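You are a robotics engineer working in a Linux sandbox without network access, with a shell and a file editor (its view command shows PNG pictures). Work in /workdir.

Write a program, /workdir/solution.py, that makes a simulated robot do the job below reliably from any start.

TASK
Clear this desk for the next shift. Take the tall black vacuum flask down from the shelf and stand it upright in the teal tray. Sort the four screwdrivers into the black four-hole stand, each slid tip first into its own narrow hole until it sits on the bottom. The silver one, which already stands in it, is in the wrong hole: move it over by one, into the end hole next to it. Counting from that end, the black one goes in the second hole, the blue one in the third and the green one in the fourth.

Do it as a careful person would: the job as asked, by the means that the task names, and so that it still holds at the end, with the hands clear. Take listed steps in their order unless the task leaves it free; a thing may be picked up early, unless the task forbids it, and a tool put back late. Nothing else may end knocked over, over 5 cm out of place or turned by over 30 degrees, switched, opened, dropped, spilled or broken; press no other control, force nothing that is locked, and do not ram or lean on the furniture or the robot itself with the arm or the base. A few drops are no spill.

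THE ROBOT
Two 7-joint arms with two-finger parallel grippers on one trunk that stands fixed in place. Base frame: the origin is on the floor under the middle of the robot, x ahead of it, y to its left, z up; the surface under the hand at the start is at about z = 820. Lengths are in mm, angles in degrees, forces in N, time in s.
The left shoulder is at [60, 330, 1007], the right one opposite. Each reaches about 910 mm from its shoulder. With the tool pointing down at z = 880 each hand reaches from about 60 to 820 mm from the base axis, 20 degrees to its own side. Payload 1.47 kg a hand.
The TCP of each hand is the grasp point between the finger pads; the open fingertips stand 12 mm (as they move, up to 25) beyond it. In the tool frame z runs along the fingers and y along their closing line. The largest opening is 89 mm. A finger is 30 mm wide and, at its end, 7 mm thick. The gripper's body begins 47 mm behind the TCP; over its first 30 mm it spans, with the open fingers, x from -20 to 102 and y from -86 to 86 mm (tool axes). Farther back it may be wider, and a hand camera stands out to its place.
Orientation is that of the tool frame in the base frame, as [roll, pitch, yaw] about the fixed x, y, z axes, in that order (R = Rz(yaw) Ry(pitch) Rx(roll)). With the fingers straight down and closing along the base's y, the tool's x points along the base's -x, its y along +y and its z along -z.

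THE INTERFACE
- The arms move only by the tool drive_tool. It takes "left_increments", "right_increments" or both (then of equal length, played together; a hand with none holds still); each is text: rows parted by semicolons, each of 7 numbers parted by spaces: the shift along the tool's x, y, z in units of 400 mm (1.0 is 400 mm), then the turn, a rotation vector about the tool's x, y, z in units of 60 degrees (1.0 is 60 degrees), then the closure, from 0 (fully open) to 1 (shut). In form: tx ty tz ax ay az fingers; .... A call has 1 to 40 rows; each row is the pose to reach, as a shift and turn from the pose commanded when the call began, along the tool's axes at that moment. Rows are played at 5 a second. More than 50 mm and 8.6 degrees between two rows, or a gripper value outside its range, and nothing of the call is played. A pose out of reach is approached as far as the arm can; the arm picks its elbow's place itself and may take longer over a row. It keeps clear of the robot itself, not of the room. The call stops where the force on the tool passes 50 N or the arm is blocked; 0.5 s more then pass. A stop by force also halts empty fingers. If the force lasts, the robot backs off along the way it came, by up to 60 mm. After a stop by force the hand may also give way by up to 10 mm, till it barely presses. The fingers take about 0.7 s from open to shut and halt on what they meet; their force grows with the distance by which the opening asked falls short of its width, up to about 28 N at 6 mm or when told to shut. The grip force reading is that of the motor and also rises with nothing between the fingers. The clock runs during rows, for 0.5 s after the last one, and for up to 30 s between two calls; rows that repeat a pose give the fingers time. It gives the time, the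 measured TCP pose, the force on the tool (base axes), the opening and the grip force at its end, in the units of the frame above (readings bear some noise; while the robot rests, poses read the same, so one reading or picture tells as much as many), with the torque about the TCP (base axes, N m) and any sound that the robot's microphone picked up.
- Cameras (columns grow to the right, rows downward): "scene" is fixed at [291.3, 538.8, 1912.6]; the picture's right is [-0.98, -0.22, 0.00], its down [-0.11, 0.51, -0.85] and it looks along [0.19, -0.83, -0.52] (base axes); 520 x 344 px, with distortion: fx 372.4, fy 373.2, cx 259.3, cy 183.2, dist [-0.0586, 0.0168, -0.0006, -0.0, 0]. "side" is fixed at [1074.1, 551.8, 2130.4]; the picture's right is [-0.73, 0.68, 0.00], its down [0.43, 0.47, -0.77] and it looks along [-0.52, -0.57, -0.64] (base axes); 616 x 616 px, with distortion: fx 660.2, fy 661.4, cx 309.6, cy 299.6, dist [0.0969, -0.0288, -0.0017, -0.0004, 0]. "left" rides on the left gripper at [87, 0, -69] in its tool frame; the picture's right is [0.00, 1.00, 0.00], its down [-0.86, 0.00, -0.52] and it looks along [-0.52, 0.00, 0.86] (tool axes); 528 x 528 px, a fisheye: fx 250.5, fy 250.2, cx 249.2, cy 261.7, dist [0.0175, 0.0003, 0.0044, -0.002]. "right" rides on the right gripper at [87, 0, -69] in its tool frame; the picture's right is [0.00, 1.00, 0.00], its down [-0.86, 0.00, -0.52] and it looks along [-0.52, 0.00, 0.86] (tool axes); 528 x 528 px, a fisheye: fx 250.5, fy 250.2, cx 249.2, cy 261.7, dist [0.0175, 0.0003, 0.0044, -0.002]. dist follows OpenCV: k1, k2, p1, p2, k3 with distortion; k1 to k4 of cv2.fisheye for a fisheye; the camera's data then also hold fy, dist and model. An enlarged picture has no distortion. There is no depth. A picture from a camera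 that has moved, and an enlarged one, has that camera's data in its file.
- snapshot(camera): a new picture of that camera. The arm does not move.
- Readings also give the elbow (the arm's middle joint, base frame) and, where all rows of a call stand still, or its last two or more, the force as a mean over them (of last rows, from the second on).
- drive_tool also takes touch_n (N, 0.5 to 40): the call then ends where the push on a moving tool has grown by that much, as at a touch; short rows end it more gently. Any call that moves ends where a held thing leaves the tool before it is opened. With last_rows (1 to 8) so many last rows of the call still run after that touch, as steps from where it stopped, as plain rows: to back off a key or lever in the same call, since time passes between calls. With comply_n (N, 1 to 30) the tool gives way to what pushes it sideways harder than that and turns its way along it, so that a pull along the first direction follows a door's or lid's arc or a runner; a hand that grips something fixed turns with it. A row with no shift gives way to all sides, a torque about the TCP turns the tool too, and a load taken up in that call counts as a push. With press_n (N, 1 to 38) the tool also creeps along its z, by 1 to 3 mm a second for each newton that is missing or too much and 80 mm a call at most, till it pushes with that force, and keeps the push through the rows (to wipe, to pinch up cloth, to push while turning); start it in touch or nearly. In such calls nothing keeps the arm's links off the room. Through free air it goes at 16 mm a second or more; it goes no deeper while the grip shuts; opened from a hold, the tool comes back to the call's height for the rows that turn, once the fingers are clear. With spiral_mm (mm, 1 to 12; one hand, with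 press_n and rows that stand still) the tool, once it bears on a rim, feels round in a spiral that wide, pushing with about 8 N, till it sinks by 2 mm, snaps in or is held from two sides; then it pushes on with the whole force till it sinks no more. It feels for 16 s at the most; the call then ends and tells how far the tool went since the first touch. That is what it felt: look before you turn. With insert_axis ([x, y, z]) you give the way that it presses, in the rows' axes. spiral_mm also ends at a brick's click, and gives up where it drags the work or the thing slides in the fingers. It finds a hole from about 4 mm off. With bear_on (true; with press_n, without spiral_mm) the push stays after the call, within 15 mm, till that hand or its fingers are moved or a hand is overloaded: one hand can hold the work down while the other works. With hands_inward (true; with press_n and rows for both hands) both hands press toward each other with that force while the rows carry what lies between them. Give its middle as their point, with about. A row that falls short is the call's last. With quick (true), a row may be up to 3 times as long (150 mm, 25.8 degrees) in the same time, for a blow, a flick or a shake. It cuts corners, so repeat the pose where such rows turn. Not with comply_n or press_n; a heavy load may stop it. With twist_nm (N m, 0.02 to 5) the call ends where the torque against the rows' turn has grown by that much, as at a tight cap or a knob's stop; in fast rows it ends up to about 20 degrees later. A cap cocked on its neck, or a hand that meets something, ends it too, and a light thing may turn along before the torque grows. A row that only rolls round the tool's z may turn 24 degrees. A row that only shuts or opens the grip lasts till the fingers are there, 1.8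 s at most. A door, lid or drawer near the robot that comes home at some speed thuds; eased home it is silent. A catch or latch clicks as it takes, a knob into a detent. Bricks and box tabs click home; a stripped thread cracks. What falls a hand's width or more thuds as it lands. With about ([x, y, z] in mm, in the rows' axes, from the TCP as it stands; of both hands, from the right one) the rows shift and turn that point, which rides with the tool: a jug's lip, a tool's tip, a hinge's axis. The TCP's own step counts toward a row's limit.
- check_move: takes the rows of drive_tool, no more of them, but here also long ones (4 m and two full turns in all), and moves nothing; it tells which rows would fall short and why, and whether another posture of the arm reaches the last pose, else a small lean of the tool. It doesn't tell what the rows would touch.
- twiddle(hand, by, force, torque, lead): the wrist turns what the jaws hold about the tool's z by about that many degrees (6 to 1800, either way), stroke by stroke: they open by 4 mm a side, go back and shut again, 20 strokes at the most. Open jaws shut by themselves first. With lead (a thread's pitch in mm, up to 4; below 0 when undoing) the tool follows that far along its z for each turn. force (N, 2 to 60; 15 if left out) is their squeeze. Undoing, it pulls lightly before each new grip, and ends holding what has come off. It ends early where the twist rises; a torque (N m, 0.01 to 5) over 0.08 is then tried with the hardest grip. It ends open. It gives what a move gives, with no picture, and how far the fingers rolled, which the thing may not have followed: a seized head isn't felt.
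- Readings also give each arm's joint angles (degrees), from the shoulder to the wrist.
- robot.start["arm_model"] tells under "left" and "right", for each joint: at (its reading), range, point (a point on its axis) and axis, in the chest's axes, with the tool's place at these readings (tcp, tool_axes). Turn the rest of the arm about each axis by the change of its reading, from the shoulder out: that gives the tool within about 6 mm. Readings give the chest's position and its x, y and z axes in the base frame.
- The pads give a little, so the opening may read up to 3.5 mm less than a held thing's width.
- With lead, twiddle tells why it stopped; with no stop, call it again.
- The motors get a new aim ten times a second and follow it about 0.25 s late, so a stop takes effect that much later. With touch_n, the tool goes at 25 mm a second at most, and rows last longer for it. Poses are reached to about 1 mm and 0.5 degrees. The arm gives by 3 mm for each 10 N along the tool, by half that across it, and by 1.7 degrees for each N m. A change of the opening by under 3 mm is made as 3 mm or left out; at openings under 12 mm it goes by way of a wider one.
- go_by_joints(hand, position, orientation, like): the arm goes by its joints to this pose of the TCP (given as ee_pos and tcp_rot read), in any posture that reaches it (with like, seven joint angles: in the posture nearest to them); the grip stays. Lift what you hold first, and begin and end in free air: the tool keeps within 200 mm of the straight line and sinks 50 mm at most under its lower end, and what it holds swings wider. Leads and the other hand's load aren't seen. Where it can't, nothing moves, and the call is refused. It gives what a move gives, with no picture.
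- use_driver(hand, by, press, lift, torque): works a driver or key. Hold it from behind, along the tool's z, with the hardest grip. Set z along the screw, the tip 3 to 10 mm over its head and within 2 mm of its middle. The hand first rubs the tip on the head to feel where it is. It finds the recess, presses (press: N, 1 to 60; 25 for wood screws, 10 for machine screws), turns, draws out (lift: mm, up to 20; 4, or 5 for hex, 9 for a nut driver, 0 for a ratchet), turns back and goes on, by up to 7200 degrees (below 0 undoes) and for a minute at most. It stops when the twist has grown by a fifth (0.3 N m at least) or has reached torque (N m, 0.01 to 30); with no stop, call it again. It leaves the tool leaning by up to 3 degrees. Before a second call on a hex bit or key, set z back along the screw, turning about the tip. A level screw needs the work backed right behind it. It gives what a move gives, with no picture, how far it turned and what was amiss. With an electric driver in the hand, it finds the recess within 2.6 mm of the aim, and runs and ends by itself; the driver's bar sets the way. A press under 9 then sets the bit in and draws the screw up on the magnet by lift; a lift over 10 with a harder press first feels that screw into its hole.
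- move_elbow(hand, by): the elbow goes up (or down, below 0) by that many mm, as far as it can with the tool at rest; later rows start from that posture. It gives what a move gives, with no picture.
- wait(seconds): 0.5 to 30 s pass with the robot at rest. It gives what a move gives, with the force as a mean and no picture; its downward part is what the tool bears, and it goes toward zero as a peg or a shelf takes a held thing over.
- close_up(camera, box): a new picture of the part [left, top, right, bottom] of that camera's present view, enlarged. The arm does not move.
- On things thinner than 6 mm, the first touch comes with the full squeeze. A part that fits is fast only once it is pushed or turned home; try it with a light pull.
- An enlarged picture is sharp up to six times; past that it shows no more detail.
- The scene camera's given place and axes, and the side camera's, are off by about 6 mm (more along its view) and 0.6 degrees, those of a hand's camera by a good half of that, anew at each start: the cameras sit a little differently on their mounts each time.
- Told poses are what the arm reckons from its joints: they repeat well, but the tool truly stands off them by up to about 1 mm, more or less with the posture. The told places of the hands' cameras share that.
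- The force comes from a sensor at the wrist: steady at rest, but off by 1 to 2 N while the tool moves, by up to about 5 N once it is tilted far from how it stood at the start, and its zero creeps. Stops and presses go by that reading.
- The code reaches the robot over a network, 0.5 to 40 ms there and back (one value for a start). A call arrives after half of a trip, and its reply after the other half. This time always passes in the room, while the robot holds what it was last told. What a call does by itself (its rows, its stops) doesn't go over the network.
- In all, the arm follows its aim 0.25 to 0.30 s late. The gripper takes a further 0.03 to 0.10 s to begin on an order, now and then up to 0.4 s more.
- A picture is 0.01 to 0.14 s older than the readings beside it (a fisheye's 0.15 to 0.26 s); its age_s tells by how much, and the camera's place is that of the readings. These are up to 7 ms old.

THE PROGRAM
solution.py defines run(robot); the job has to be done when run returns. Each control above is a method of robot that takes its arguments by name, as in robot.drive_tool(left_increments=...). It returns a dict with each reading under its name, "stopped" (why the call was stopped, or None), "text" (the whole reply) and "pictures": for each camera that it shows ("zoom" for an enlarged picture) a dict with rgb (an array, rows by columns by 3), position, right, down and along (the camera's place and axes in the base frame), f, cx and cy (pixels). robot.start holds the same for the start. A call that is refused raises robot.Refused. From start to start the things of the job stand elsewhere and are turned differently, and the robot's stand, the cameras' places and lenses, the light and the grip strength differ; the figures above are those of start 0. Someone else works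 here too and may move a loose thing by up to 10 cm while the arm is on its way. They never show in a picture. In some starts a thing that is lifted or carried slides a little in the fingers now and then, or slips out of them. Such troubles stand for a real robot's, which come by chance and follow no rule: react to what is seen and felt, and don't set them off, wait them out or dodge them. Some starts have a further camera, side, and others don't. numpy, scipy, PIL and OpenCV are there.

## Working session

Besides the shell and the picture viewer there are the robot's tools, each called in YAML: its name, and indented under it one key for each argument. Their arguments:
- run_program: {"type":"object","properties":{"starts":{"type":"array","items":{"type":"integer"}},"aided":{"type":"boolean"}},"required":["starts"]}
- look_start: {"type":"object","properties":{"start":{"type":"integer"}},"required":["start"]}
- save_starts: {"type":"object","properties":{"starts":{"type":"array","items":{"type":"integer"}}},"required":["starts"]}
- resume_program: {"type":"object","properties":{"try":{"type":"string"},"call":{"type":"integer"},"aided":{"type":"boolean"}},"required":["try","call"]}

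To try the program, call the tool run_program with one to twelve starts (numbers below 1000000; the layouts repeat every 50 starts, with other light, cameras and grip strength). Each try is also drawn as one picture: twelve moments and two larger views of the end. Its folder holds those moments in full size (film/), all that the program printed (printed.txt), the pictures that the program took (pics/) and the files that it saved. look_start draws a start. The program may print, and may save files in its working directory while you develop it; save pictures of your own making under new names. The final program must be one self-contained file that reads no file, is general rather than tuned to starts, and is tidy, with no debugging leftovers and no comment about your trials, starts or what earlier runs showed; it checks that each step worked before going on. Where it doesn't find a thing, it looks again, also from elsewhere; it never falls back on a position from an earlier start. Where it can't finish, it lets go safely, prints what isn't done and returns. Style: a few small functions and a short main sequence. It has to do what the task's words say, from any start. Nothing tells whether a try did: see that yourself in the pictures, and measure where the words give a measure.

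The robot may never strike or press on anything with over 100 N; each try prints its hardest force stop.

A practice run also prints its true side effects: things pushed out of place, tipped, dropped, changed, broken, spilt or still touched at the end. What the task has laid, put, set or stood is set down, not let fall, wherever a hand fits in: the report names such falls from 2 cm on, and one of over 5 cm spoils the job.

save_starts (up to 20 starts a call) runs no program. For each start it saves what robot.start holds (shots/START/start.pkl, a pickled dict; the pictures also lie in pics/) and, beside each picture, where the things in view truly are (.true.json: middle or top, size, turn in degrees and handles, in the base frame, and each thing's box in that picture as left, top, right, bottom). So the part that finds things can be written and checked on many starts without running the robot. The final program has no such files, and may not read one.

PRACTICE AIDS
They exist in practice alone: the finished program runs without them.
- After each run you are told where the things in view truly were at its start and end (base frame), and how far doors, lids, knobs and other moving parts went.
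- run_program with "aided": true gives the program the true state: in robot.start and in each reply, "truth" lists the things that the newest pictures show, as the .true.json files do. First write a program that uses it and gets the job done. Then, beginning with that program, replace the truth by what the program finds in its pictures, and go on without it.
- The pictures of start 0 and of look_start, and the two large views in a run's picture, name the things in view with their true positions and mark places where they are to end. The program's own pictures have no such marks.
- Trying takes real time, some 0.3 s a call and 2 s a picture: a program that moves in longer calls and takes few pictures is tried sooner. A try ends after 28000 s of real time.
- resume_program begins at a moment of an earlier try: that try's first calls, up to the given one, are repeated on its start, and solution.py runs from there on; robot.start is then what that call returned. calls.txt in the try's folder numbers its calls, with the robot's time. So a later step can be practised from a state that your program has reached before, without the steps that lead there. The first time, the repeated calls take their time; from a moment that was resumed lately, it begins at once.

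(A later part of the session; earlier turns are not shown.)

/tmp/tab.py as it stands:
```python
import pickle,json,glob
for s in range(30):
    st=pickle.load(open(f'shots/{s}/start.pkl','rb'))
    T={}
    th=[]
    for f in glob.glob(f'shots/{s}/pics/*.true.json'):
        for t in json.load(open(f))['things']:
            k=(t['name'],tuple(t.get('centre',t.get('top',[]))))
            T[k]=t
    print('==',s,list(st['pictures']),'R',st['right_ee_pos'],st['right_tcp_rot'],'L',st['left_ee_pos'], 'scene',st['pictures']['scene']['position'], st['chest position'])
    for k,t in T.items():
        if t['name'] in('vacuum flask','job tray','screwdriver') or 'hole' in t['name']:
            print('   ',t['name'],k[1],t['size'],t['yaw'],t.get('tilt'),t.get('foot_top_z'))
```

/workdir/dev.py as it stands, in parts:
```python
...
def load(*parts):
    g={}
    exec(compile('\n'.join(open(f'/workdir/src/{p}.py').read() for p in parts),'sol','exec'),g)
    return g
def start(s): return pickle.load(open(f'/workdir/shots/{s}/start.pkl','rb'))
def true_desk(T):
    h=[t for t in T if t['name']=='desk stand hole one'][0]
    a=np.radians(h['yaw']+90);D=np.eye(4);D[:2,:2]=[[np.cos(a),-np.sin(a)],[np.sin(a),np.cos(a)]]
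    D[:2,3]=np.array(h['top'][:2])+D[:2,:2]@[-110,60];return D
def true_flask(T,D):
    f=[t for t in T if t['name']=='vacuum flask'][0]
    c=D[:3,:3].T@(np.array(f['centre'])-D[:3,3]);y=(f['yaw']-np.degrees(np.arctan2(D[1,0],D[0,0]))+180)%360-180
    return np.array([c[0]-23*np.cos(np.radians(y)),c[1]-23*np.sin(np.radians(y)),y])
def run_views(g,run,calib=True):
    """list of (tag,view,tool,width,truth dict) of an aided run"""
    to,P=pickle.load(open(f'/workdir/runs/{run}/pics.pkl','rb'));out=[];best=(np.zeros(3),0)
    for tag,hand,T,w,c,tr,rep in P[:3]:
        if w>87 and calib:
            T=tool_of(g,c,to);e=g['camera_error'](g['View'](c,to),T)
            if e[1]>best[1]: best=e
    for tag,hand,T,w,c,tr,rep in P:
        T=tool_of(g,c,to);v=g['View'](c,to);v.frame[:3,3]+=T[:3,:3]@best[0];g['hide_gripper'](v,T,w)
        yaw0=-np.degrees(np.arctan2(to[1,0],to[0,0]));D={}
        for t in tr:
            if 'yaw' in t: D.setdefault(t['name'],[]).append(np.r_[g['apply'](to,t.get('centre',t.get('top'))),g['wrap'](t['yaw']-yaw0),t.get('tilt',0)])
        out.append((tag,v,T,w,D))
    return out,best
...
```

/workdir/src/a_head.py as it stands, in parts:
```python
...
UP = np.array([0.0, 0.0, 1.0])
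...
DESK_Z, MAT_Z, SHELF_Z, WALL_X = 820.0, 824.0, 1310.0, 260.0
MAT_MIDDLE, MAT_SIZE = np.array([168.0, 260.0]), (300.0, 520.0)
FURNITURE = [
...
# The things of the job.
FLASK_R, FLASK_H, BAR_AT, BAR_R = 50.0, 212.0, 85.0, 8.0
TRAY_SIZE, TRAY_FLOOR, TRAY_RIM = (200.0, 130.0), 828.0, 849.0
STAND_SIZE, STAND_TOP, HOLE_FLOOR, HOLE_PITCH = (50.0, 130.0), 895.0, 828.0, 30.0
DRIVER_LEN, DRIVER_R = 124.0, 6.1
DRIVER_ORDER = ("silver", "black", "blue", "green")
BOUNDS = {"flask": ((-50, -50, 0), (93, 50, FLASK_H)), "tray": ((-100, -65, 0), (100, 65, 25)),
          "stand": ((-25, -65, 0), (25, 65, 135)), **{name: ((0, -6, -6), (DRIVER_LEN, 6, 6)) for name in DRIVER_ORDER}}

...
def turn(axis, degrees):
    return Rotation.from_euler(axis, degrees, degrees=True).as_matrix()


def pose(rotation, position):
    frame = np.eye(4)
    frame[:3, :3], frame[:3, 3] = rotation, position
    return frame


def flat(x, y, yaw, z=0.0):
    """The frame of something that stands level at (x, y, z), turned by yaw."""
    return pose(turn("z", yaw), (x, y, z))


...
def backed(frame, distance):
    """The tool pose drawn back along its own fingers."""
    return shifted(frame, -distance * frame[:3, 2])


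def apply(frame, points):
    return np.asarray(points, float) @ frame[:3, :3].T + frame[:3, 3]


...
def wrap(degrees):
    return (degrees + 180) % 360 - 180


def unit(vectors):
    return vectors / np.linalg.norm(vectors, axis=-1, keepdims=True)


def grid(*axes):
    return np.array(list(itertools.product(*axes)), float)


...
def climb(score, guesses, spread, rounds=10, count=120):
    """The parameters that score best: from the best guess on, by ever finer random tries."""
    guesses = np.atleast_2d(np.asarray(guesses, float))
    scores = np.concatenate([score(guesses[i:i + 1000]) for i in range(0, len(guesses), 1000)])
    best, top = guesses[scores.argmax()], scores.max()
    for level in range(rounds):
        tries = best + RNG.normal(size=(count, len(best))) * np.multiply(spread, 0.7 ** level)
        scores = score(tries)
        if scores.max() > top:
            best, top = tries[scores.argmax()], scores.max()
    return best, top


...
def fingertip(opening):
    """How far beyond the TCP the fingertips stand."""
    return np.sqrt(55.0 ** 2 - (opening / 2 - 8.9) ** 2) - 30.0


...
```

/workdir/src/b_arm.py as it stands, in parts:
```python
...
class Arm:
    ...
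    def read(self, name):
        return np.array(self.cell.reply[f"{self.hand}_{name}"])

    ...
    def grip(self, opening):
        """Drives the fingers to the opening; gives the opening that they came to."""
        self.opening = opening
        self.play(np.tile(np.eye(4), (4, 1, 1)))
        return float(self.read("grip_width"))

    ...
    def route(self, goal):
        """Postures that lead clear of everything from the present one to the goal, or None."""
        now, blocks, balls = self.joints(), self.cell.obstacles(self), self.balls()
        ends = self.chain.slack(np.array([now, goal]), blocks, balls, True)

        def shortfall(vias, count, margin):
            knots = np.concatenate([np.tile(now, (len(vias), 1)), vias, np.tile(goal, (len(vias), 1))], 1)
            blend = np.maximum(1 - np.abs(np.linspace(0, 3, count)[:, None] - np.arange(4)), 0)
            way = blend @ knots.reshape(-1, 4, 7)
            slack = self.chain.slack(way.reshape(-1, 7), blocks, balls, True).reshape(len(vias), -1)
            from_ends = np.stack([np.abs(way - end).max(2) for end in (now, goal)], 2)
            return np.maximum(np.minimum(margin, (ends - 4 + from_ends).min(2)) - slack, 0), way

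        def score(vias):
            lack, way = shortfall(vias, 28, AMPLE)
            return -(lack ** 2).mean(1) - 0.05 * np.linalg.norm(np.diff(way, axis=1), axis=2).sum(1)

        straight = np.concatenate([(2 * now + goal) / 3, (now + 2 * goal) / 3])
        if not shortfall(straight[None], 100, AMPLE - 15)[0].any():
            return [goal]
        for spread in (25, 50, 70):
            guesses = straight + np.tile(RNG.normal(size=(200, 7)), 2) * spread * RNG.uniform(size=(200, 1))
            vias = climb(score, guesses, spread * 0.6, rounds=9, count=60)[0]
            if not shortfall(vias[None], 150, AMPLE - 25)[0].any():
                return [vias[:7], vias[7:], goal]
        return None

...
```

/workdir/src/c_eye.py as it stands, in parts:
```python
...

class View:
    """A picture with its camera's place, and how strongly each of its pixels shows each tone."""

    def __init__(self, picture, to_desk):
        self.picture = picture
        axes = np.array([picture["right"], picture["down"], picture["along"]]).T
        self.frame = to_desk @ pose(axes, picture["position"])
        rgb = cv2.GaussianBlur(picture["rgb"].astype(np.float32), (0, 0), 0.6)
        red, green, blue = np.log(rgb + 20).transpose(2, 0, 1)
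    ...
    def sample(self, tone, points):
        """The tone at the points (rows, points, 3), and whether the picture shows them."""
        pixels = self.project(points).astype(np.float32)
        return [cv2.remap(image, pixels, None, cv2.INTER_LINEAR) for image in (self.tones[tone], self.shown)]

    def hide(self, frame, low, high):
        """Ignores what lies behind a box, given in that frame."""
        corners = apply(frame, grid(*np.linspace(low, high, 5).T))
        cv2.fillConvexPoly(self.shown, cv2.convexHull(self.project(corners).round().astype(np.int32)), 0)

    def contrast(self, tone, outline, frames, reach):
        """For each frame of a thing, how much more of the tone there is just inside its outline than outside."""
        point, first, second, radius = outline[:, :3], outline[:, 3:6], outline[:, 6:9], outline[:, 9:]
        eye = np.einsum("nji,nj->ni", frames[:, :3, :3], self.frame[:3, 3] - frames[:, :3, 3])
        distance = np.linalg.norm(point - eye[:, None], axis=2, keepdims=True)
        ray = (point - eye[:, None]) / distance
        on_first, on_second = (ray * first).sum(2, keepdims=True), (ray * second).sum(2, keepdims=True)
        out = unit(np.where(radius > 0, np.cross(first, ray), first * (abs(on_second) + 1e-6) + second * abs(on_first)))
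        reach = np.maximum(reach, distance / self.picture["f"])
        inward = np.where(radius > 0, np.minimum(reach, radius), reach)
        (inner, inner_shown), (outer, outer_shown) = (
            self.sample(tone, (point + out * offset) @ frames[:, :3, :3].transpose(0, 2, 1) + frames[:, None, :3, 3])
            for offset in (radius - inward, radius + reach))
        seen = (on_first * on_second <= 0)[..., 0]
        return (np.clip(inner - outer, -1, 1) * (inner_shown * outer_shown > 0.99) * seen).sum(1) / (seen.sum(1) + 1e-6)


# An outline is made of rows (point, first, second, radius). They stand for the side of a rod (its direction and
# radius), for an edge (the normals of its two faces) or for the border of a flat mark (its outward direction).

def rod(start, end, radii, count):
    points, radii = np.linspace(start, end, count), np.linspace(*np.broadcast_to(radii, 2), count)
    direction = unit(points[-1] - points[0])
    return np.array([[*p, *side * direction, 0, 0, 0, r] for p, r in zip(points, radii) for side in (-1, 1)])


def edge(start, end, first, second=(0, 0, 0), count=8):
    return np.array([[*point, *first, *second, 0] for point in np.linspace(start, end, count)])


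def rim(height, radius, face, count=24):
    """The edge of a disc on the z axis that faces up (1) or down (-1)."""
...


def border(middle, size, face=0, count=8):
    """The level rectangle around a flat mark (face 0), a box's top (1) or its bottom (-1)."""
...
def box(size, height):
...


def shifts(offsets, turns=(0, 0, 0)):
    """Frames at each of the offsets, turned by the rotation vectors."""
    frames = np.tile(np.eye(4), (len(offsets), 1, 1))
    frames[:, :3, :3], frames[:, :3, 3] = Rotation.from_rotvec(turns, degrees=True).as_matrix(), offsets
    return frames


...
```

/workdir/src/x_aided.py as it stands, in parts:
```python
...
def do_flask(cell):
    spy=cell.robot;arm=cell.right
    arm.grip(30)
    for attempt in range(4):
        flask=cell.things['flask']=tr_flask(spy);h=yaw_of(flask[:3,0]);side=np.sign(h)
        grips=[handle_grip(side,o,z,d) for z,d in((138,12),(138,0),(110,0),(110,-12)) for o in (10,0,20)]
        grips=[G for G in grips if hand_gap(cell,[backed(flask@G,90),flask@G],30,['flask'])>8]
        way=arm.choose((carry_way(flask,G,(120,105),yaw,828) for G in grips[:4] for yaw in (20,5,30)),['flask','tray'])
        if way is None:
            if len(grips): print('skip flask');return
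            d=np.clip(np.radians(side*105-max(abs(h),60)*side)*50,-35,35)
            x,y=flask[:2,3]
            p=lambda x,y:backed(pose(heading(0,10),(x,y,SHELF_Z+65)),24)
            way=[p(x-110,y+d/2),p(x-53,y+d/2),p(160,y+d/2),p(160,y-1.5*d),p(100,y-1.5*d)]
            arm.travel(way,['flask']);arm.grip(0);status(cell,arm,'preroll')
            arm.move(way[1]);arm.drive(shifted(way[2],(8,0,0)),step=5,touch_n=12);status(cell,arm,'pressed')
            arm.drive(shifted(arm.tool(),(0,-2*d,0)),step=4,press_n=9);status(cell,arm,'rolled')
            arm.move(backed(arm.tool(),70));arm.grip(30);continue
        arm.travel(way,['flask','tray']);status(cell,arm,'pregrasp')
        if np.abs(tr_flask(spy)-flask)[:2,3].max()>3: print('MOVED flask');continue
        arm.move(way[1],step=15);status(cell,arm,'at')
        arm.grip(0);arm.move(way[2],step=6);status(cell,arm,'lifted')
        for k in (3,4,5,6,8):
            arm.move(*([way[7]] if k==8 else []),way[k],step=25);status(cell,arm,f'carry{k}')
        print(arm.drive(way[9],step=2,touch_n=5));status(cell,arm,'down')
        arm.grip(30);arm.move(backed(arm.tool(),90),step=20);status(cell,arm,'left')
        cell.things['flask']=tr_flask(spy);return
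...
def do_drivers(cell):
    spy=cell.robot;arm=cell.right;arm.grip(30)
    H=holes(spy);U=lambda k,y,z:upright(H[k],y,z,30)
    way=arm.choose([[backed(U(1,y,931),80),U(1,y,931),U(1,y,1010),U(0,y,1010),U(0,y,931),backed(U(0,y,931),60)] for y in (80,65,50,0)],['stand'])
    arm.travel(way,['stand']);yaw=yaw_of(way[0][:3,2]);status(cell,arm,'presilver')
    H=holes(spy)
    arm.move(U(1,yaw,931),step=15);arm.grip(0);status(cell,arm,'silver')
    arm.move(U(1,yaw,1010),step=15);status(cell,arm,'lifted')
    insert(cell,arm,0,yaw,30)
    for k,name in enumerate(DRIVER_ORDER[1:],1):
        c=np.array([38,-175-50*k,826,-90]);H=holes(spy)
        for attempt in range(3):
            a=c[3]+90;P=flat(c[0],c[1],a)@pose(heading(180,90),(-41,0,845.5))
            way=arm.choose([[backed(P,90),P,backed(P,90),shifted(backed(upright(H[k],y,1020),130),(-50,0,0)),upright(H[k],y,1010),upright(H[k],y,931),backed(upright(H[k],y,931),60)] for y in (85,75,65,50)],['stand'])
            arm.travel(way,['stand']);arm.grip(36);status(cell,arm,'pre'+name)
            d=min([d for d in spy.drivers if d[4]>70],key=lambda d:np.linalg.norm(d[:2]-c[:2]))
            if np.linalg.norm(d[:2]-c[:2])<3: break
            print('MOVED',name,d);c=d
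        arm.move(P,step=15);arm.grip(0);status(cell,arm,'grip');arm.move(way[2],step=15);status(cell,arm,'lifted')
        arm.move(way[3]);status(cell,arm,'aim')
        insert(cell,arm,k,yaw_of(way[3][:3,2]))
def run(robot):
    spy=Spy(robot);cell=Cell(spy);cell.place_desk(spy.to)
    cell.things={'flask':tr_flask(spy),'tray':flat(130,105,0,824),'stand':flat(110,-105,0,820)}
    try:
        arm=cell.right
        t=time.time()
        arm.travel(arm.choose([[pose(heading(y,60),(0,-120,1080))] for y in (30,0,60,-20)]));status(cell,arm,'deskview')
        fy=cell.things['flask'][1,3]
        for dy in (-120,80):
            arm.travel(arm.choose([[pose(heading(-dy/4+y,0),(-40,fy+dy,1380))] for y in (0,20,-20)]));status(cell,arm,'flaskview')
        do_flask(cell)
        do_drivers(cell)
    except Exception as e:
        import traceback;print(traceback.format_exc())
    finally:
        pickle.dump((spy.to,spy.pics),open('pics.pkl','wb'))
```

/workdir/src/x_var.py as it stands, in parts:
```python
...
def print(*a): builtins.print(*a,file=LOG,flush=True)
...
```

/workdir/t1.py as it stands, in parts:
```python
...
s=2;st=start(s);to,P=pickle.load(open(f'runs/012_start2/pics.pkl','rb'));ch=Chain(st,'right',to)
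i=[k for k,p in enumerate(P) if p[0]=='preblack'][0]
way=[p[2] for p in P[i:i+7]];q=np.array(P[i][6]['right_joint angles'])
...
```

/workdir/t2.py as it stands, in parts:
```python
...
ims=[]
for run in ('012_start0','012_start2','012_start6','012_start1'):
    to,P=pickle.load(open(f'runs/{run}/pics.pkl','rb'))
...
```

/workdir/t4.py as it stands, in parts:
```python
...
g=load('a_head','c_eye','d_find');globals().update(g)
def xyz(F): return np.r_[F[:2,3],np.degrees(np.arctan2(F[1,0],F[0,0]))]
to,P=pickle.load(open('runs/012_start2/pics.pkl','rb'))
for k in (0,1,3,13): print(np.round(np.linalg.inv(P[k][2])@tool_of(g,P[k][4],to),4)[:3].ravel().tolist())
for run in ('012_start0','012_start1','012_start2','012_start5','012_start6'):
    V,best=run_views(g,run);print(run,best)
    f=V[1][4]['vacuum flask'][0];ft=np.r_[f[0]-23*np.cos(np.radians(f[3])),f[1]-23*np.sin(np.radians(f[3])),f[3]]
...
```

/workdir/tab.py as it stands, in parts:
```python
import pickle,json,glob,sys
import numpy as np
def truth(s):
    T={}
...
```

View /workdir/v/m.png

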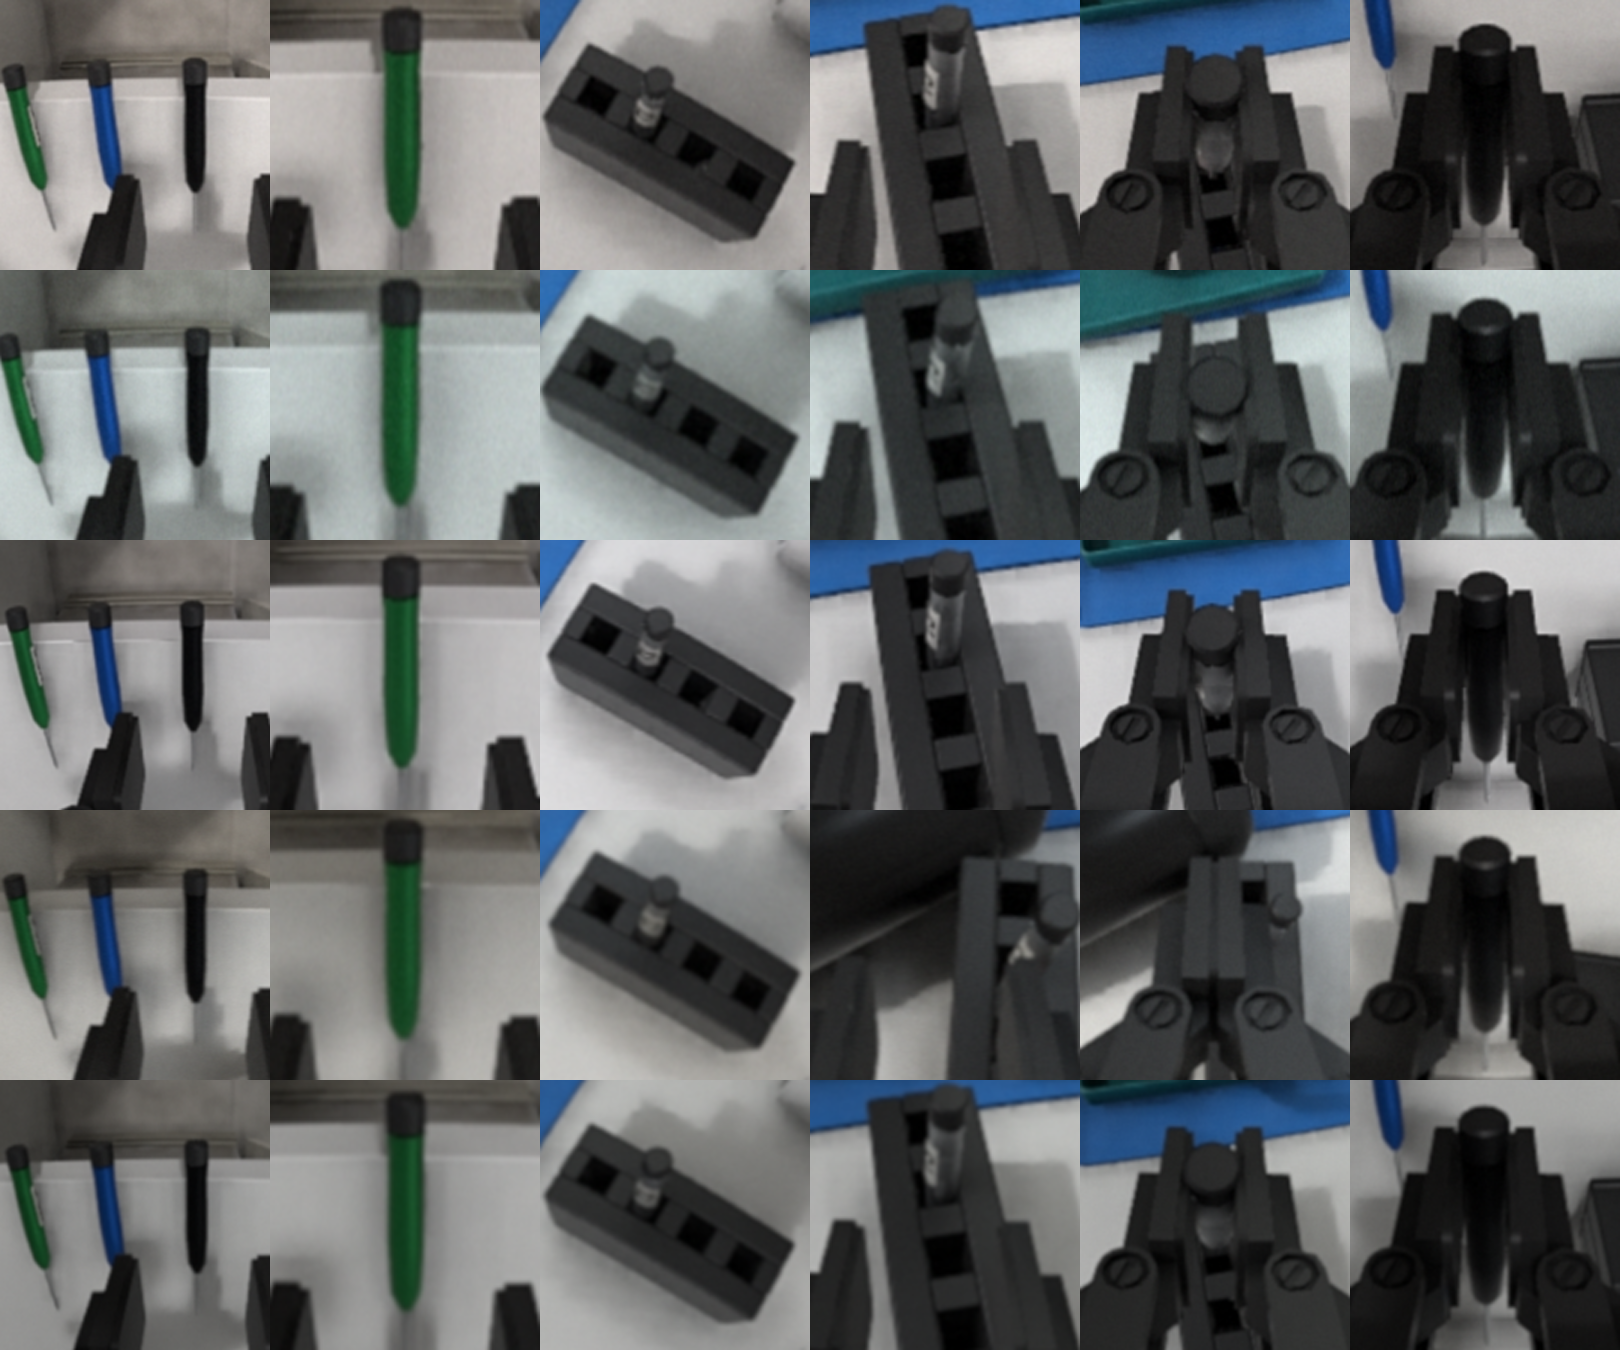

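```bash
cd /workdir && cp -r src src_old1 && python - <<'E'
import re
s=open('src/c_eye.py').read()
s=s[:s.index('def shifts(offsets')]
s=s.replace('''        seen = (on_first * on_second <= 0)[..., 0]
        return (np.clip(inner - outer, -1, 1) * (inner_shown * outer_shown > 0.99) * seen).sum(1) / (seen.sum(1) + 1e-6)
''','''        gain = np.tanh(2 * (inner - outer)) * (inner_shown * outer_shown > 0.99)
        weaker_side = np.minimum(gain, gain[:, np.arange(len(outline)) ^ 1])
        gain = np.where((0 < radius[:, 0]) & (radius[:, 0] < 10), weaker_side, gain)
        seen = (on_first * on_second <= 0)[..., 0]
        return (gain * seen).sum(1) / (seen.sum(1) + 1e-6)
''')
s=s.replace('''# An outline is made of rows (point, first, second, radius). They stand for the side of a rod (its direction and
# radius), for an edge (the normals of its two faces) or for the border of a flat mark (its outward direction).''',
'''# An outline is made of pairs of rows (point, first, second, radius). They stand for the two sides of a rod (its
# direction and radius), for an edge (the normals of its faces) or for a flat mark's border (its outward direction).''')
s+='''def nudges(changes, pivot=(0, 0, 0)):
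    """The frames that shift by (x, y, z) and turn about the pivot by a rotation vector, given as rows of six."""
    frames = np.tile(np.eye(4), (len(changes), 1, 1))
    frames[:, :3, :3] = Rotation.from_rotvec(changes[:, 3:], degrees=True).as_matrix()
    frames[:, :3, 3] = changes[:, :3] + pivot - frames[:, :3, :3] @ pivot
    return frames


def places(xs, ys, z, yaws):
    """The frames of something that stands level at height z, at all of these places."""
    return nudges(grid(xs, ys, [z], [0], [0], yaws))


def fit(views, looks, guesses, spread, reaches, pivot=(0, 0, 0)):
    """The frame in which a thing's looks (tone, outline, weight) fit the views best, and how well, from 0 to 1."""
    def score(frames, reach):
        return np.concatenate([sum(weight * view.contrast(tone, outline, frames[first:first + 500], reach)
                                   for view in views for tone, outline, weight in looks)
                               for first in range(0, len(frames), 500)]) / len(views)

    guesses = np.reshape(guesses, (-1, 4, 4))
    frame = guesses[score(guesses, reaches[0]).argmax()]
    for reach in reaches:
        change = climb(lambda tries: score(frame @ nudges(tries, pivot), reach), np.zeros(6),
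                       np.multiply(spread, reach / reaches[0]), 7, 80)
        frame = frame @ nudges(change[None], pivot)[0]
    return Found(frame, score(frame[None], 2.5 * reaches[-1])[0])
'''
s=s.replace('''class View:''','''Found = namedtuple("Found", "frame score")


class View:''')
open('src/c_eye.py','w').write(s)
s=open('src/a_head.py').read()
s=s.replace('''    scores = np.concatenate([score(guesses[i:i + 1000]) for i in range(0, len(guesses), 1000)])
''','''    scores = score(guesses)
''').replace('''            best, top = tries[scores.argmax()], scores.max()
    return best, top''','''            best, top = tries[scores.argmax()], scores.max()
    return best''')
s=s.replace('MAT_MIDDLE, MAT_SIZE = np.array([168.0, 260.0]), (300.0, 520.0)','MAT_MIDDLE, MAT_SIZE = np.array([170.0, 257.0, MAT_Z]), (300.0, 520.0)\nSTATION_MIDDLE, STATION_SIZE = np.array([175.0, 170.0, 1365.0]), (100.0, 230.0)')
s=s.replace('**{name: ((0, -6, -6), (DRIVER_LEN, 6, 6)) for name in DRIVER_ORDER}','**{name: ((-6, -6, 0), (6, 6, DRIVER_LEN)) for name in DRIVER_ORDER}').replace('(25, 65, 135))','(25, 65, 75))')
open('src/a_head.py','w').write(s)
s=open('src/b_arm.py').read()
s=s.replace('rounds=9, count=60)[0]','rounds=9, count=60)')
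open('src/b_arm.py','w').write(s)
E
cat > src/d_find.py <<'E'


# ---------------------------------------------------------------- finding things
# The flask's frame is at its foot with x towards the handle; a screwdriver's is at its tip with z towards
# the cap; the stand's has y towards its first hole.

FINGERTIPS = np.vstack([part for side in (-1, 1) for part in (
    edge((14.5, 48 * side, 10.3), (14.5, 52 * side, 10.3), (1, 0, 0), UP, 4),
    edge((11, 45.6 * side, 11), (-11, 45.6 * side, 11), (0, -side, 0), UP),
    edge((-16, 45.6 * side, 8), (-16, 45.6 * side, -10), (0, -side, 0), (-1, 0, 0)),
    edge((14.5, 52.6 * side, 9), (14.5, 52.6 * side, 0), (0, side, 0), (1, 0, 0), 6))])
MAT = border(MAT_MIDDLE, MAT_SIZE, count=20)
STATION = np.vstack([edge(STATION_MIDDLE + out - 0.8 * along, STATION_MIDDLE + out + 0.8 * along, unit(out), count=4)
                     for half in [np.diag([0, STATION_SIZE[1], STATION_SIZE[0]])[1:] / 2]
                     for out, along in (*itertools.permutations(half), *itertools.permutations(-half))])
TRAY = box(TRAY_SIZE, TRAY_RIM - MAT_Z)
FLASK_BODY = np.vstack([rod((0, 0, 25), (0, 0, 165), (48.5, 49.5), 10), rod((0, 0, 178), (0, 0, 194), FLASK_R, 3),
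                        rim(FLASK_H, 40, 1), rim(2, 46, -1)])
FLASK_HANDLE = np.vstack([rod((BAR_AT, 0, 80), (BAR_AT, 0, 150), BAR_R, 8), rod((56, 0, 170), (70, 0, 168), BAR_R, 3),
                          rod((58, 0, 50), (72, 0, 56), BAR_R, 3)])
HOLES = np.array([(0, (1.5 - hole) * HOLE_PITCH, HOLE_FLOOR - DESK_Z) for hole in range(4)])
STAND = box(STAND_SIZE, STAND_TOP - DESK_Z)
MOUTHS = np.vstack([border(hole + (STAND_TOP - HOLE_FLOOR) * UP, (17, 17), count=3) for hole in HOLES])
HANDLE = rod((0, 0, 52), (0, 0, 109), DRIVER_R, 6)
CAP = np.vstack([rod((0, 0, 114), (0, 0, 121), DRIVER_R, 2), rim(DRIVER_LEN, 6, 1, 8)])
POINT = np.vstack([rod((0, 0, 41), (0, 0, 45), (3, 5), 2), rod((0, 0, 10), (0, 0, 34), 1.3, 3), rim(40, 2, -1, 4)])
LYING = backed(pose(turn("y", 90), DRIVER_R * UP), 82)


def hide_gripper(view, tool, opening):
    half, tip = opening / 2, fingertip(opening)
    view.hide(tool, (-20, -90, -66), (40, 90, -47))
    for side in (-1, 1):
        view.hide(tool, (-17, side * (half - 0.5), -30), (17, side * (half + 13), tip + 1))
        view.hide(tool, (-19, side * (half + 1), -60), (19, side * (half + 30), tip - 36))
        view.hide(tool, (-19, side * (half + 1), -70), (19, side * (half + 56), tip - 62))


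def find_fingertips(view, tool):
    """The tool's frame, as its own camera sees it with the fingers wide open."""
    guesses = tool @ nudges(grid(*[np.arange(-10, 11, 2)] * 3, [0], [0], [0]))
    return fit([view], [("dark", FINGERTIPS, 1)], guesses, (1.5, 1.5, 1.5, 0, 0, 0), (1.5, 0.7, 0.3))


def find_desk(views):
    """The desk's frame, anywhere before the robot: by the blue mat, the tray on it and the yellow station above."""
    tray = border(MAT_MIDDLE - (40, 150, 0), TRAY_SIZE)
    guesses = places(range(200, 1150, 50), range(-950, 1000, 50), 0, range(-100, 101, 10)) @ flat(-170, -120, 0)
    return fit(views, [("blue", MAT[::2], 0.4), ("teal", tray, 0.35), ("yellow", STATION, 0.25)],
               guesses, (30, 30, 0, 0, 0, 6), (50, 20, 8), (170, 120, 0))


def find_mat(views):
    """The desk's frame more exactly, from the mat's borders."""
    return fit(views, [("blue", MAT, 1)], np.eye(4), (20, 20, 0, 0, 0, 3), (25, 10, 4, 1.5), (170, 120, 0))


def find_tray(views):
    guesses = places(range(40, 300, 20), range(-100, 300, 20), MAT_Z, range(-90, 90, 15))
    return fit(views, [("teal", TRAY, 1)], guesses, (10, 10, 0, 0, 0, 6), (12, 5, 1.5))


def find_stand(views, guesses):
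    return fit(views, [("dark", STAND, 0.5), ("dark", MOUTHS, 0.5)], guesses, (7, 7, 0, 0, 0, 6), (8, 3, 0.8))


def find_flask(views, guesses):
    """The flask standing upright; its handle may point anywhere."""
    body = fit(views, [("dark", FLASK_BODY, 1)], guesses, (8, 8, 0, 0, 0, 0), (9, 4, 1))
    whole = fit(views, [("dark", FLASK_BODY, 0.5), ("dark", FLASK_HANDLE, 0.5)],
                body.frame @ places([0], [0], 0, range(0, 360, 3)), (1.5, 1.5, 0, 0, 0, 3), (3, 1))
    return Found(whole.frame, body.score)


def find_held_flask(view, expected):
    """The flask in the hand, which may have slid and swung about the grip."""
    return fit([view], [("dark", FLASK_BODY, 0.5), ("dark", FLASK_HANDLE, 0.5)], expected,
               (0.5, 1.5, 6, 4, 1.5, 4), (5, 2.5, 1, 0.5), (BAR_AT, 0, BAR_GRIP))


def find_lying(views, name, guesses):
    """The screwdriver of that colour, lying on the desk."""
    colour = (name, HANDLE, 0.5) if name in ("blue", "green") else ("colour", HANDLE, -1)
    looks, spread, middle = [colour, ("dark", np.vstack([HANDLE, CAP]), 0.5)], (0, 4, 5, 6, 0, 0), (0, 0, 82)
    rough = fit(views, looks, guesses, spread, (5, 2), middle).frame
    ends = [fit(views, looks + [("dark", POINT, 0.2)], rough @ flip, (0, 1, 4, 2, 0, 0), (2, 0.7), middle)
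            for flip in nudges(grid([0], [0], [0], [0, 180], [0], [0]), middle)]
    return max(ends, key=lambda found: found.score)


def find_standing(views, stand, hole):
    """The screwdriver in that hole, which may lean a little or not be right down."""
    guesses = stand @ pose(np.eye(3), HOLES[hole]) @ nudges(grid([0], [0], range(0, 40, 5), (-2, 0, 2), (-2, 0, 2), [0]))
    return fit(views, [("dark", CAP, 1)], guesses, (0, 0, 2, 0.5, 0.5, 0), (3, 1))


def colour_of(view, driver):
    """Which screwdriver that is: the black one's handle is darker than its cap, the silver one's lighter."""
    axis = apply(driver, grid([0], [0], np.arange(80, 122, 2)))[None]
    blue, green, dark = (view.sample(tone, axis)[0][0] for tone in ("blue", "green", "dark"))
    if max(blue.mean(), green.mean()) > 0.2:
        return "blue" if blue.mean() > green.mean() else "green"
    return "black" if np.quantile(dark[:-5], 0.75) > dark[-3:].mean() else "silver"
E
sed -i 's/FLASK_R, FLASK_H, BAR_AT, BAR_R = 50.0, 212.0, 85.0, 8.0/FLASK_R, FLASK_H, BAR_AT, BAR_R, BAR_GRIP = 50.0, 212.0, 85.3, 7.4, 124.0/' src/a_head.py
python - <<'E'
s=open('/workdir/dev.py').read()
s=s.replace("e=g['camera_error'](g['View'](c,to),T)","f=g['find_fingertips'](g['View'](c,to),T);e=((T[:3,3]-f[0][:3,3])@T[:3,:3],f[1])")
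s+='''
def xyz(F): return np.r_[F[:2,3],np.degrees(np.arctan2(F[1,0],F[0,0]))]
def wr(v): v=np.array(v,float);v[-1]=(v[-1]+180)%360-180;return v
def flask_of(f): return np.r_[f[0]-23*np.cos(np.radians(f[3])),f[1]-23*np.sin(np.radians(f[3])),f[3]]
'''
open('/workdir/dev.py','w').write(s)
E
cat > t5.py <<'E'
from dev import *
g=load('a_head','c_eye','d_find');globals().update(g)
for s in range(30):
    st=start(s);D=true_desk(truth(s));out=[]
    for cams in (('scene','side','left','right'),('scene','left','right')):
        t=time.time();F,sc=find_desk([View(st['pictures'][k],np.eye(4)) for k in cams])
        out+=[xyz(np.linalg.inv(D)@F@flat(170,120,0))-[170,120,0],round(sc*len(cams),2)]
    print(s,*out,round(time.time()-t,1))
E
python t5.py
```

```text
0 [ 3.6 -1.3  2.6] 1.85 [1.4 2.9 2. ] 1.36 1.8
1 [15.9 -5.6  2.8] 1.64 [18.5 -0.8  3.6] 1.36 1.8
2 [17.6  0.7  2.4] 2.17 [17.6 -0.5  2. ] 1.41 2.1
3 [-3.1 -5.6  0.5] 2.27 [-2.3 -6.6  0.5] 1.46 1.9
4 [ 3.2 -1.8  1.7] 1.84 [-1.3 -4.8  1. ] 1.37 2.0
5 [-1.   5.6  0.8] 1.68 [-0.3  5.2  0.7] 1.34 1.9
6 [ -3.1 -11.4   1.5] 1.94 [-3.  -3.4  1.5] 1.2 1.8
7 [15.1 -1.1  3.2] 2.17 [15.5  0.9  2.5] 1.44 2.0
8 [ 3.7 -0.2  1.4] 2.24 [-2.1 -0.7  0.2] 1.45 1.9
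9 [ 8.7 -8.5  2. ] 1.84 [  7.  -10.6   2.3] 1.19 1.9
10 [7.9 5.8 0.1] 1.95 [8.6 5.5 0.1] 1.49 1.8
11 [-0.9  0.5  1.5] 1.73 [24.7 -0.3  3. ] 1.19 1.7
12 [-3.2 -4.4 -1.8] 1.17 [ -0.6 -28.8   0.1] 1.06 1.6
13 [-5.2  2.2  0.7] 2.14 [-8.7 -3.8 -0.2] 1.45 1.7
14 [12.   4.4  1.7] 1.7 [4.8 5.7 1.5] 1.28 2.0
15 [ 13.4 -14.6   1.2] 1.82 [28.2 -7.   4.5] 1.36 1.9
16 [ 10.2 -16.5  -0.4] 1.66 [  8.2 -16.9   1.8] 1.27 2.1
17 [ 2.6 -6.5  1. ] 1.76 [ 5.1 -1.6  1.1] 1.27 2.0
18 [ 5.1 -8.6  0.6] 1.77 [ 3.9 -6.5  0.3] 1.27 2.0
19 [-7.1  0.3  0.6] 1.8 [-4.8 -0.3  2. ] 1.32 1.9
20 [ 0.9 -4.2  2.4] 1.56 [37.  -2.9  2.2] 1.22 2.0
21 [-6.4 -3.1  0.6] 1.49 [14.5 21.1  1.1] 0.97 2.0
22 [ 9.8 -3.8  0.9] 1.81 [24.2 -4.7  2.9] 1.36 2.0
23 [ 2.1 -5.7  0.6] 1.88 [ 7.  -4.8  2.3] 1.16 2.0
24 [-0.  -5.4  0. ] 1.86 [2.2 1.5 0.2] 1.3 1.9
25 [21.7 -1.6  2. ] 1.37 [24.2  0.3  3.6] 1.33 1.9
26 [-7.4 -6.   0.9] 1.65 [-3.  -7.5  1.5] 1.37 1.8
27 [ 9.1 -2.8  1.8] 1.55 [ 8.1 -9.9  1.3] 0.97 1.9
28 [11.6 -1.3  2.6] 2.58 [ 7.5 -1.4  1.8] 1.83 1.7
29 [-12.3  -4.9  -0.7] 1.9 [1.7 3.4 1.6] 1.41 1.7
```

```bash
cd /workdir && cat > t6.py <<'E'
from dev import *
from scipy.optimize import minimize
g=load('a_head','c_eye','d_find');globals().update(g)
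V=[]
for s in range(30):
    st=start(s);I=np.linalg.inv(true_desk(truth(s)))
    V+=[View(st['pictures'][k],I) for k in ('scene','side','left')]
def sc(p,r): return -np.mean([v.contrast('yellow',border(np.zeros(3),p[3:5]),pose(turn('y',90),p[:3])[None],r)[0] for v in V])
p=np.array([175,170,1365,100,230.])
for r in (20,10):
    o=minimize(sc,p,(r,),'Nelder-Mead',options=dict(initial_simplex=np.vstack([p,p+15*np.eye(5)]),maxfev=150));p=o.x;print(p,o.fun)
def sc(p,r): return -np.mean([v.contrast('blue',border(np.array([*p[:2],MAT_Z]),p[2:],count=20),np.eye(4)[None],r)[0] for v in V])
p=np.array([170,257,300,520.])
for r in (20,10):
    o=minimize(sc,p,(r,),'Nelder-Mead',options=dict(initial_simplex=np.vstack([p,p+25*np.eye(4)]),maxfev=120));p=o.x;print(p,o.fun)
E
python t6.py
```

```text
[ 168.6  172.1 1370.   104.1  230.8] -0.4878051344189154
[ 162.5  174.4 1376.4   99.8  222.1] -0.34219288196427233
[164.8 255.9 304.4 533.3] -0.4566184904056222
[165.5 259.9 299.6 523.6] -0.3557258487896121
```

```bash
cd /workdir && python - <<'E'
s=open('src/a_head.py').read()
s=s.replace('np.array([170.0, 257.0, MAT_Z])','np.array([169.0, 258.0, MAT_Z])').replace('np.array([175.0, 170.0, 1365.0]), (100.0, 230.0)','np.array([163.0, 174.0, 1375.0]), (100.0, 225.0)')
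open('src/a_head.py','w').write(s)
E
cat > t4.py <<'E'
from dev import *
g=load('a_head','c_eye','d_find');globals().update(g)
def bar(p): return p[:2]+85*np.array([np.cos(np.radians(p[2])),np.sin(np.radians(p[2]))])
for run in ('012_start0','012_start1','012_start2','012_start5','012_start6'):
    V,best=run_views(g,run);print(run,best)
    ft=flask_of(V[1][4]['vacuum flask'][0]);T={v[0]:v for v in V}
    F,sc=find_flask([V[i][1] for i in (1,2)],places(range(140,225,12),range(-620,-130,12),SHELF_Z,[0]));print(' flask',wr(xyz(F)-ft),round(sc,2),end='')
    for tag in ('pregrasp','at'):
        v=T[tag];ft=flask_of(v[4]['vacuum flask'][0])
        F,sc=find_flask([v[1]],places(range(140,225,12),range(-620,-130,12),SHELF_Z,[0]));print(' |',tag,wr(xyz(F)-ft),bar(xyz(F))-bar(ft),round(sc,2),end='')
    print()
    hold=np.linalg.inv(flat(*ft,SHELF_Z))@T['at'][2]
    for v in V[[v[0] for v in V].index('at'):]:
        if v[0]=='left':break
        F,sc=find_held_flask(v[1],v[2]@np.linalg.inv(hold));f=v[4]['vacuum flask'][0]
        print('   held',v[0],apply(F,(23,0,106))-f[:3],'yaw',round(wrap(xyz(F)[2]-f[3]),1),'tilt',np.degrees(np.arccos(F[2,2])).round(1),f[4],round(sc,2))
    v=V[0][1];F,sc=find_mat([v]);print(' mat',xyz(F),round(sc,2),end='')
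    F,sc=find_tray([v]);print(' tray',wr(xyz(F)-[130,105,0]),round(sc,2),end='')
    for tag in ('deskview','presilver'):
        F,sc=find_stand([T[tag][1]],places(range(20,240,12),range(-300,100,12),DESK_Z,range(-90,90,12)));print(' stand',xyz(F)-[110,-105,0],round(sc,2),end='')
    print()
    G=places(range(-60,240,8),range(-560,60,8),DESK_Z,range(0,180,12))@LYING
    for tag,name,y in (('deskview','black',-225),('deskview','green',-325),('deskview','silver',0),('preblack','black',-225),('preblack','green',-325),('preblue','blue',-275),('preblue','black',0),('pregreen','green',-325),('pregreen','blue',0)):
        t=time.time();F,sc=find_lying([T[tag][1]],name,G);print('   ',tag,name,F[:2,3]-[100,y],apply(F,(0,0,103))[:2]-[-3,y],round(sc,2),colour_of(T[tag][1],F),round(time.time()-t,1))
E
python t4.py
```

```text
012_start0 (array([-1.6, -0.6, -2. ]), np.float64(0.8738805162662702))
 flask [-0.6  1.5  3. ] 0.66 | pregrasp [-2.  -0.  -0.1] [-1.9  0. ] 0.45 | at [6.1 1.7 0.2] [5.8 1.6] 0.13
   held at [-1.3  0.6 -0.4] yaw -7.1 tilt 3.9 0.0 0.11
   held lifted [ 1.7 -1.6 -1. ] yaw 0.3 tilt 1.2 1.0 0.09
   held carry3 [ 1.5 -1.8 -1.5] yaw 0.8 tilt 3.2 2.0 0.15
   held carry4 [-2.4 -1.4  0.4] yaw 0.3 tilt 3.9 2.0 0.14
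   held carry5 [-2.9 -2.2  0.8] yaw 2.5 tilt 5.3 2.0 0.1
   held carry6 [ 0.3 -1.  -0.3] yaw 3.3 tilt 5.1 4.0 0.13
   held carry8 [-7.1 -4.7  3. ] yaw -4.1 tilt 9.7 6.0 0.14
   held down [-6.5 -3.8  2.3] yaw -4.9 tilt 8.8 5.0 0.13
 mat [-1.1 -1.2  0.3] 0.65 tray [-1.8  3.2  1.1] 0.95 stand [-0.6  0.5  0.2] 0.64 stand [-0.9 -1.   0.4] 0.41
    deskview black [-116.4  213.8] [ 89.6 215.2] 0.82 silver 0.7
    deskview green [-174.   302.5] [-16.8 390. ] 0.42 silver 0.7
    deskview silver [ 75.9 -11.6] [75.9 -9.8] 0.81 black 0.7
    preblack black [-241.2  238.3] [-35.4 232.5] 0.9 silver 0.7
    preblack green [ 1.5 -1.5] [ 1.5 -1.8] 0.6 green 0.8
    preblue blue [ 0.4 -0.7] [ 0.4 -0.8] 0.88 blue 0.8
    preblue black [ -4.  -42.8] [156.2  42.9] 0.98 black 0.8
    pregreen green [ 0.4 -0.5] [ 0.4 -1.1] 0.92 green 0.8
    pregreen blue [   0.2 -326.2] [   0.2 -325.7] 0.45 green 0.8
012_start1 (array([-2.8, -1.2,  6.8]), np.float64(0.8728550229576033))
 flask [-1.1  0.5  1. ] 0.61 | pregrasp [ 17.4 -17.8 -77.6] [-56.9  58.6] 0.15 | at [-23.1 -26.5 119.1] [66.  89.8] 0.08
   held at [-4.7  0.7  4. ] yaw 2.8 tilt 7.7 0.0 0.08
   held lifted [2.4 1.6 3.5] yaw -4.7 tilt 14.0 0.0 0.04
   held carry3 [ 0.8  2.1 21.6] yaw -3.1 tilt 4.2 0.0 0.1
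   held carry4 [-4.9  1.6 -2.5] yaw 3.1 tilt 8.7 4.0 0.1
   held carry5 [-4.8  1.1 -1.6] yaw 3.6 tilt 8.6 4.0 0.09
   held carry6 [-9.5  1.1  4.4] yaw 3.7 tilt 10.4 4.0 0.09
   held carry8 [ 5.6  5.  -2.5] yaw 7.8 tilt 14.7 22.0 0.13
   held down [ 2.3  6.  -1.4] yaw 7.6 tilt 17.4 22.0 0.18
 mat [-3.  -3.1  0.1] 0.59 tray [-3.7  3.5  0. ] 0.79 stand [-2.4 -0.8  0.3] 0.61 stand [-1.3 55.5  1. ] 0.28
    deskview black [-79.7 210.7] [126.3 213.1] 0.8 black 0.8
    deskview green [-173.6  299.9] [-15.8 387.1] 0.44 silver 0.8
    deskview silver [-77.  -14.2] [129. -12.] 0.8 black 0.8
    preblack black [ 98.8 293.6] [131.4 218.4] 0.96 black 0.8
    preblack green [ 2.7 -2.6] [ 2.7 -1.9] 0.58 green 0.8
    preblue blue [ 2.2 -2. ] [ 2.2 -1.7] 0.87 blue 0.8
    preblue black [80.  73.6] [121.5  -9. ] 0.95 black 0.8
    pregreen green [ 2.4 -1.3] [ 2.4 -1.6] 0.92 green 0.8
    pregreen blue [   2.5 -326.8] [   2.5 -326.4] 0.45 green 0.7
012_start2 (array([ 2.5,  2.5, -8.2]), np.float64(0.8168907008432978))
 flask [-1.7  0.4 -0.2] 0.68 | pregrasp [-3.2 -0.1 -1.3] [-1.3  0.1] 0.51 | at [-5.1  2.2 25.3] [-40. -11.] 0.23
   held at [-1.3  0.  -0. ] yaw -3.9 tilt 0.9 0.0 0.11
   held lifted [-0.1 -2.5  0.2] yaw -0.2 tilt 1.7 0.0 0.11
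   held carry3 [10.7 -1.6 -3.4] yaw 0.3 tilt 6.4 0.0 0.15
   held carry4 [ 1.7 -0.9 -0.6] yaw -1.6 tilt 2.9 0.0 0.16
   held carry5 [ 3.4 -1.4 -0.9] yaw 0.7 tilt 1.7 1.0 0.15
   held carry6 [ 2.  -1.2 -1.5] yaw -0.9 tilt 2.6 1.0 0.14
   held carry8 [ 4.7  0.9 -2.2] yaw 0.5 tilt 2.7 1.0 0.14
   held down [ 3.5 -1.9 -1.6] yaw -0.0 tilt 3.0 0.0 0.17
 mat [ 0.8 -0.7  0. ] 0.65 tray [0.2 3.8 0.1] 0.92 stand [ 0.3  0.2 -0.1] 0.66 stand [-0.5 -0.8 -0.2] 0.42
    deskview black [-80.6 212.4] [125.3 215.3] 0.8 black 0.8
    deskview green [-171.1  304.4] [-13.8 391.9] 0.42 silver 0.7
    deskview silver [-80.6 -12.7] [125.3  -9.7] 0.8 black 0.7
    preblack black [-250.8  245.1] [-44.9 239.2] 0.97 black 0.7
    preblack green [ 0.  -2.2] [ 0.  -2.2] 0.61 green 0.7
    preblue blue [ 1.3 -1.4] [ 1.3 -1.1] 0.9 blue 0.8
    preblue black [86.8 77.3] [126.6  -4. ] 0.98 black 0.8
    pregreen green [ 1.4 -1.5] [ 1.4 -1.2] 0.95 green 0.8
    pregreen blue [   1.3 -326.6] [   1.3 -326.3] 0.47 green 0.8
012_start5 (array([-0.2,  0.8, -0.3]), np.float64(0.8375747959749363))
 flask [ 0.5 -2.5 -0.7] 0.57 | pregrasp [ -4.6 -10.4  37.2] [46.8  7. ] 0.15 | at [-35.4 -47.8 -89.9] [-120.4   37. ] 0.13
   held at [ 9.7  1.2 -3.2] yaw -13.4 tilt 15.3 0.0 0.05
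   held lifted [15.6 -1.1  6.5] yaw -13.5 tilt 7.9 0.0 0.05
   held carry3 [-3.8  0.6 -1.3] yaw 6.8 tilt 5.8 4.0 0.06
   held carry4 [-1.5  1.5 -0.2] yaw 6.4 tilt 6.2 7.0 0.11
   held carry5 [-7.5  1.1 -5.7] yaw 8.3 tilt 17.1 10.0 0.11
   held carry6 [ 0.   2.7 -1.3] yaw 5.3 tilt 9.3 10.0 0.12
   held carry8 [4.6 0.7 0.5] yaw 2.1 tilt 5.3 11.0 0.11
   held down [-4.   2.8 -5.6] yaw 4.1 tilt 17.2 11.0 0.11
 mat [ 2.9 -2.5 -0.3] 0.65 tray [2.  0.9 0.7] 0.94 stand [ 1.1 -1.8 -0.3] 0.6 stand [ 26.9 105.5  31.4] 0.14
    deskview black [-128.1  213.2] [ 77.9 212.9] 0.82 silver 0.8
    deskview green [-168.3  301. ] [-11.  388.5] 0.38 silver 0.8
    deskview silver [-119.7  -12.1] [ 86.3 -12.2] 0.81 silver 0.8
    preblack black [-102.7  191.8] [-102.6  195. ] 0.84 black 0.7
    preblack green [-0.4 -1. ] [-0.4 -1.1] 0.58 green 0.8
    preblue blue [ 0.6 -1.1] [ 0.6 -0.5] 0.82 blue 0.7
    preblue black [-249.9  -60.8] [-43.9 -62.6] 0.65 black 0.8
    pregreen green [ 0.8 -0.8] [ 0.8 -0.5] 0.86 green 0.8
    pregreen blue [   0.7 -326.2] [   0.7 -325.5] 0.39 green 0.8
012_start6 (array([-0. ,  3.1, -2.6]), np.float64(0.8243219510525152))
 flask [ -0.7   0.7 -68.2] 0.65 | pregrasp [ -14.1   -8.8 -103. ] [-77.6 108.1] 0.19 | at [-20.1 -23.3 118.6] [75.2 87.5] 0.08
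   held at [-5.8  0.3  5. ] yaw 2.2 tilt 7.6 0.0 0.09
   held lifted [ 2.8 -0.2 -3.1] yaw -2.6 tilt 9.5 0.0 0.04
   held carry3 [-7.4  1.8  1.4] yaw 7.2 tilt 5.3 1.0 0.08
   held carry4 [-8.2  1.2  1.8] yaw 4.7 tilt 5.9 1.0 0.12
   held carry5 [-7.7 -1.3 -0.1] yaw 4.1 tilt 7.5 3.0 0.09
   held carry6 [-4.2 -0.6 -0.7] yaw 2.4 tilt 5.3 3.0 0.07
   held carry8 [-4.5  1.1  5.3] yaw 2.6 tilt 6.7 6.0 0.12
   held down [-3.4  1.5  5.5] yaw 2.3 tilt 5.9 5.0 0.12
 mat [-1.1  0.  -0.4] 0.65 tray [-0.7  2.5 -0.5] 0.91 stand [-1.1  0.3 -0.3] 0.61 stand [-0.8 -0.2 -0.2] 0.41
    deskview black [231.2 209.7] [231.4 214.4] 0.81 silver 0.8
    deskview green [-172.7  301.4] [-14.6 388.4] 0.42 silver 0.7
    deskview silver [215.3 -14.4] [215.4 -10.6] 0.79 black 0.7
    preblack black [-130.7  208.3] [ 75.3 211.3] 0.8 silver 0.8
    preblack green [ 0.2 -0.8] [ 0.2 -0. ] 0.56 green 0.8
    preblue blue [1.6 0. ] [1.6 0.3] 0.84 blue 0.7
    preblue black [  9.4 -29. ] [170.9  55.8] 0.97 silver 0.8
    pregreen green [ 1.4 -0. ] [1.4 0.5] 0.92 green 0.7
    pregreen blue [   1.1 -325.3] [   1.1 -324.5] 0.46 green 0.8
```

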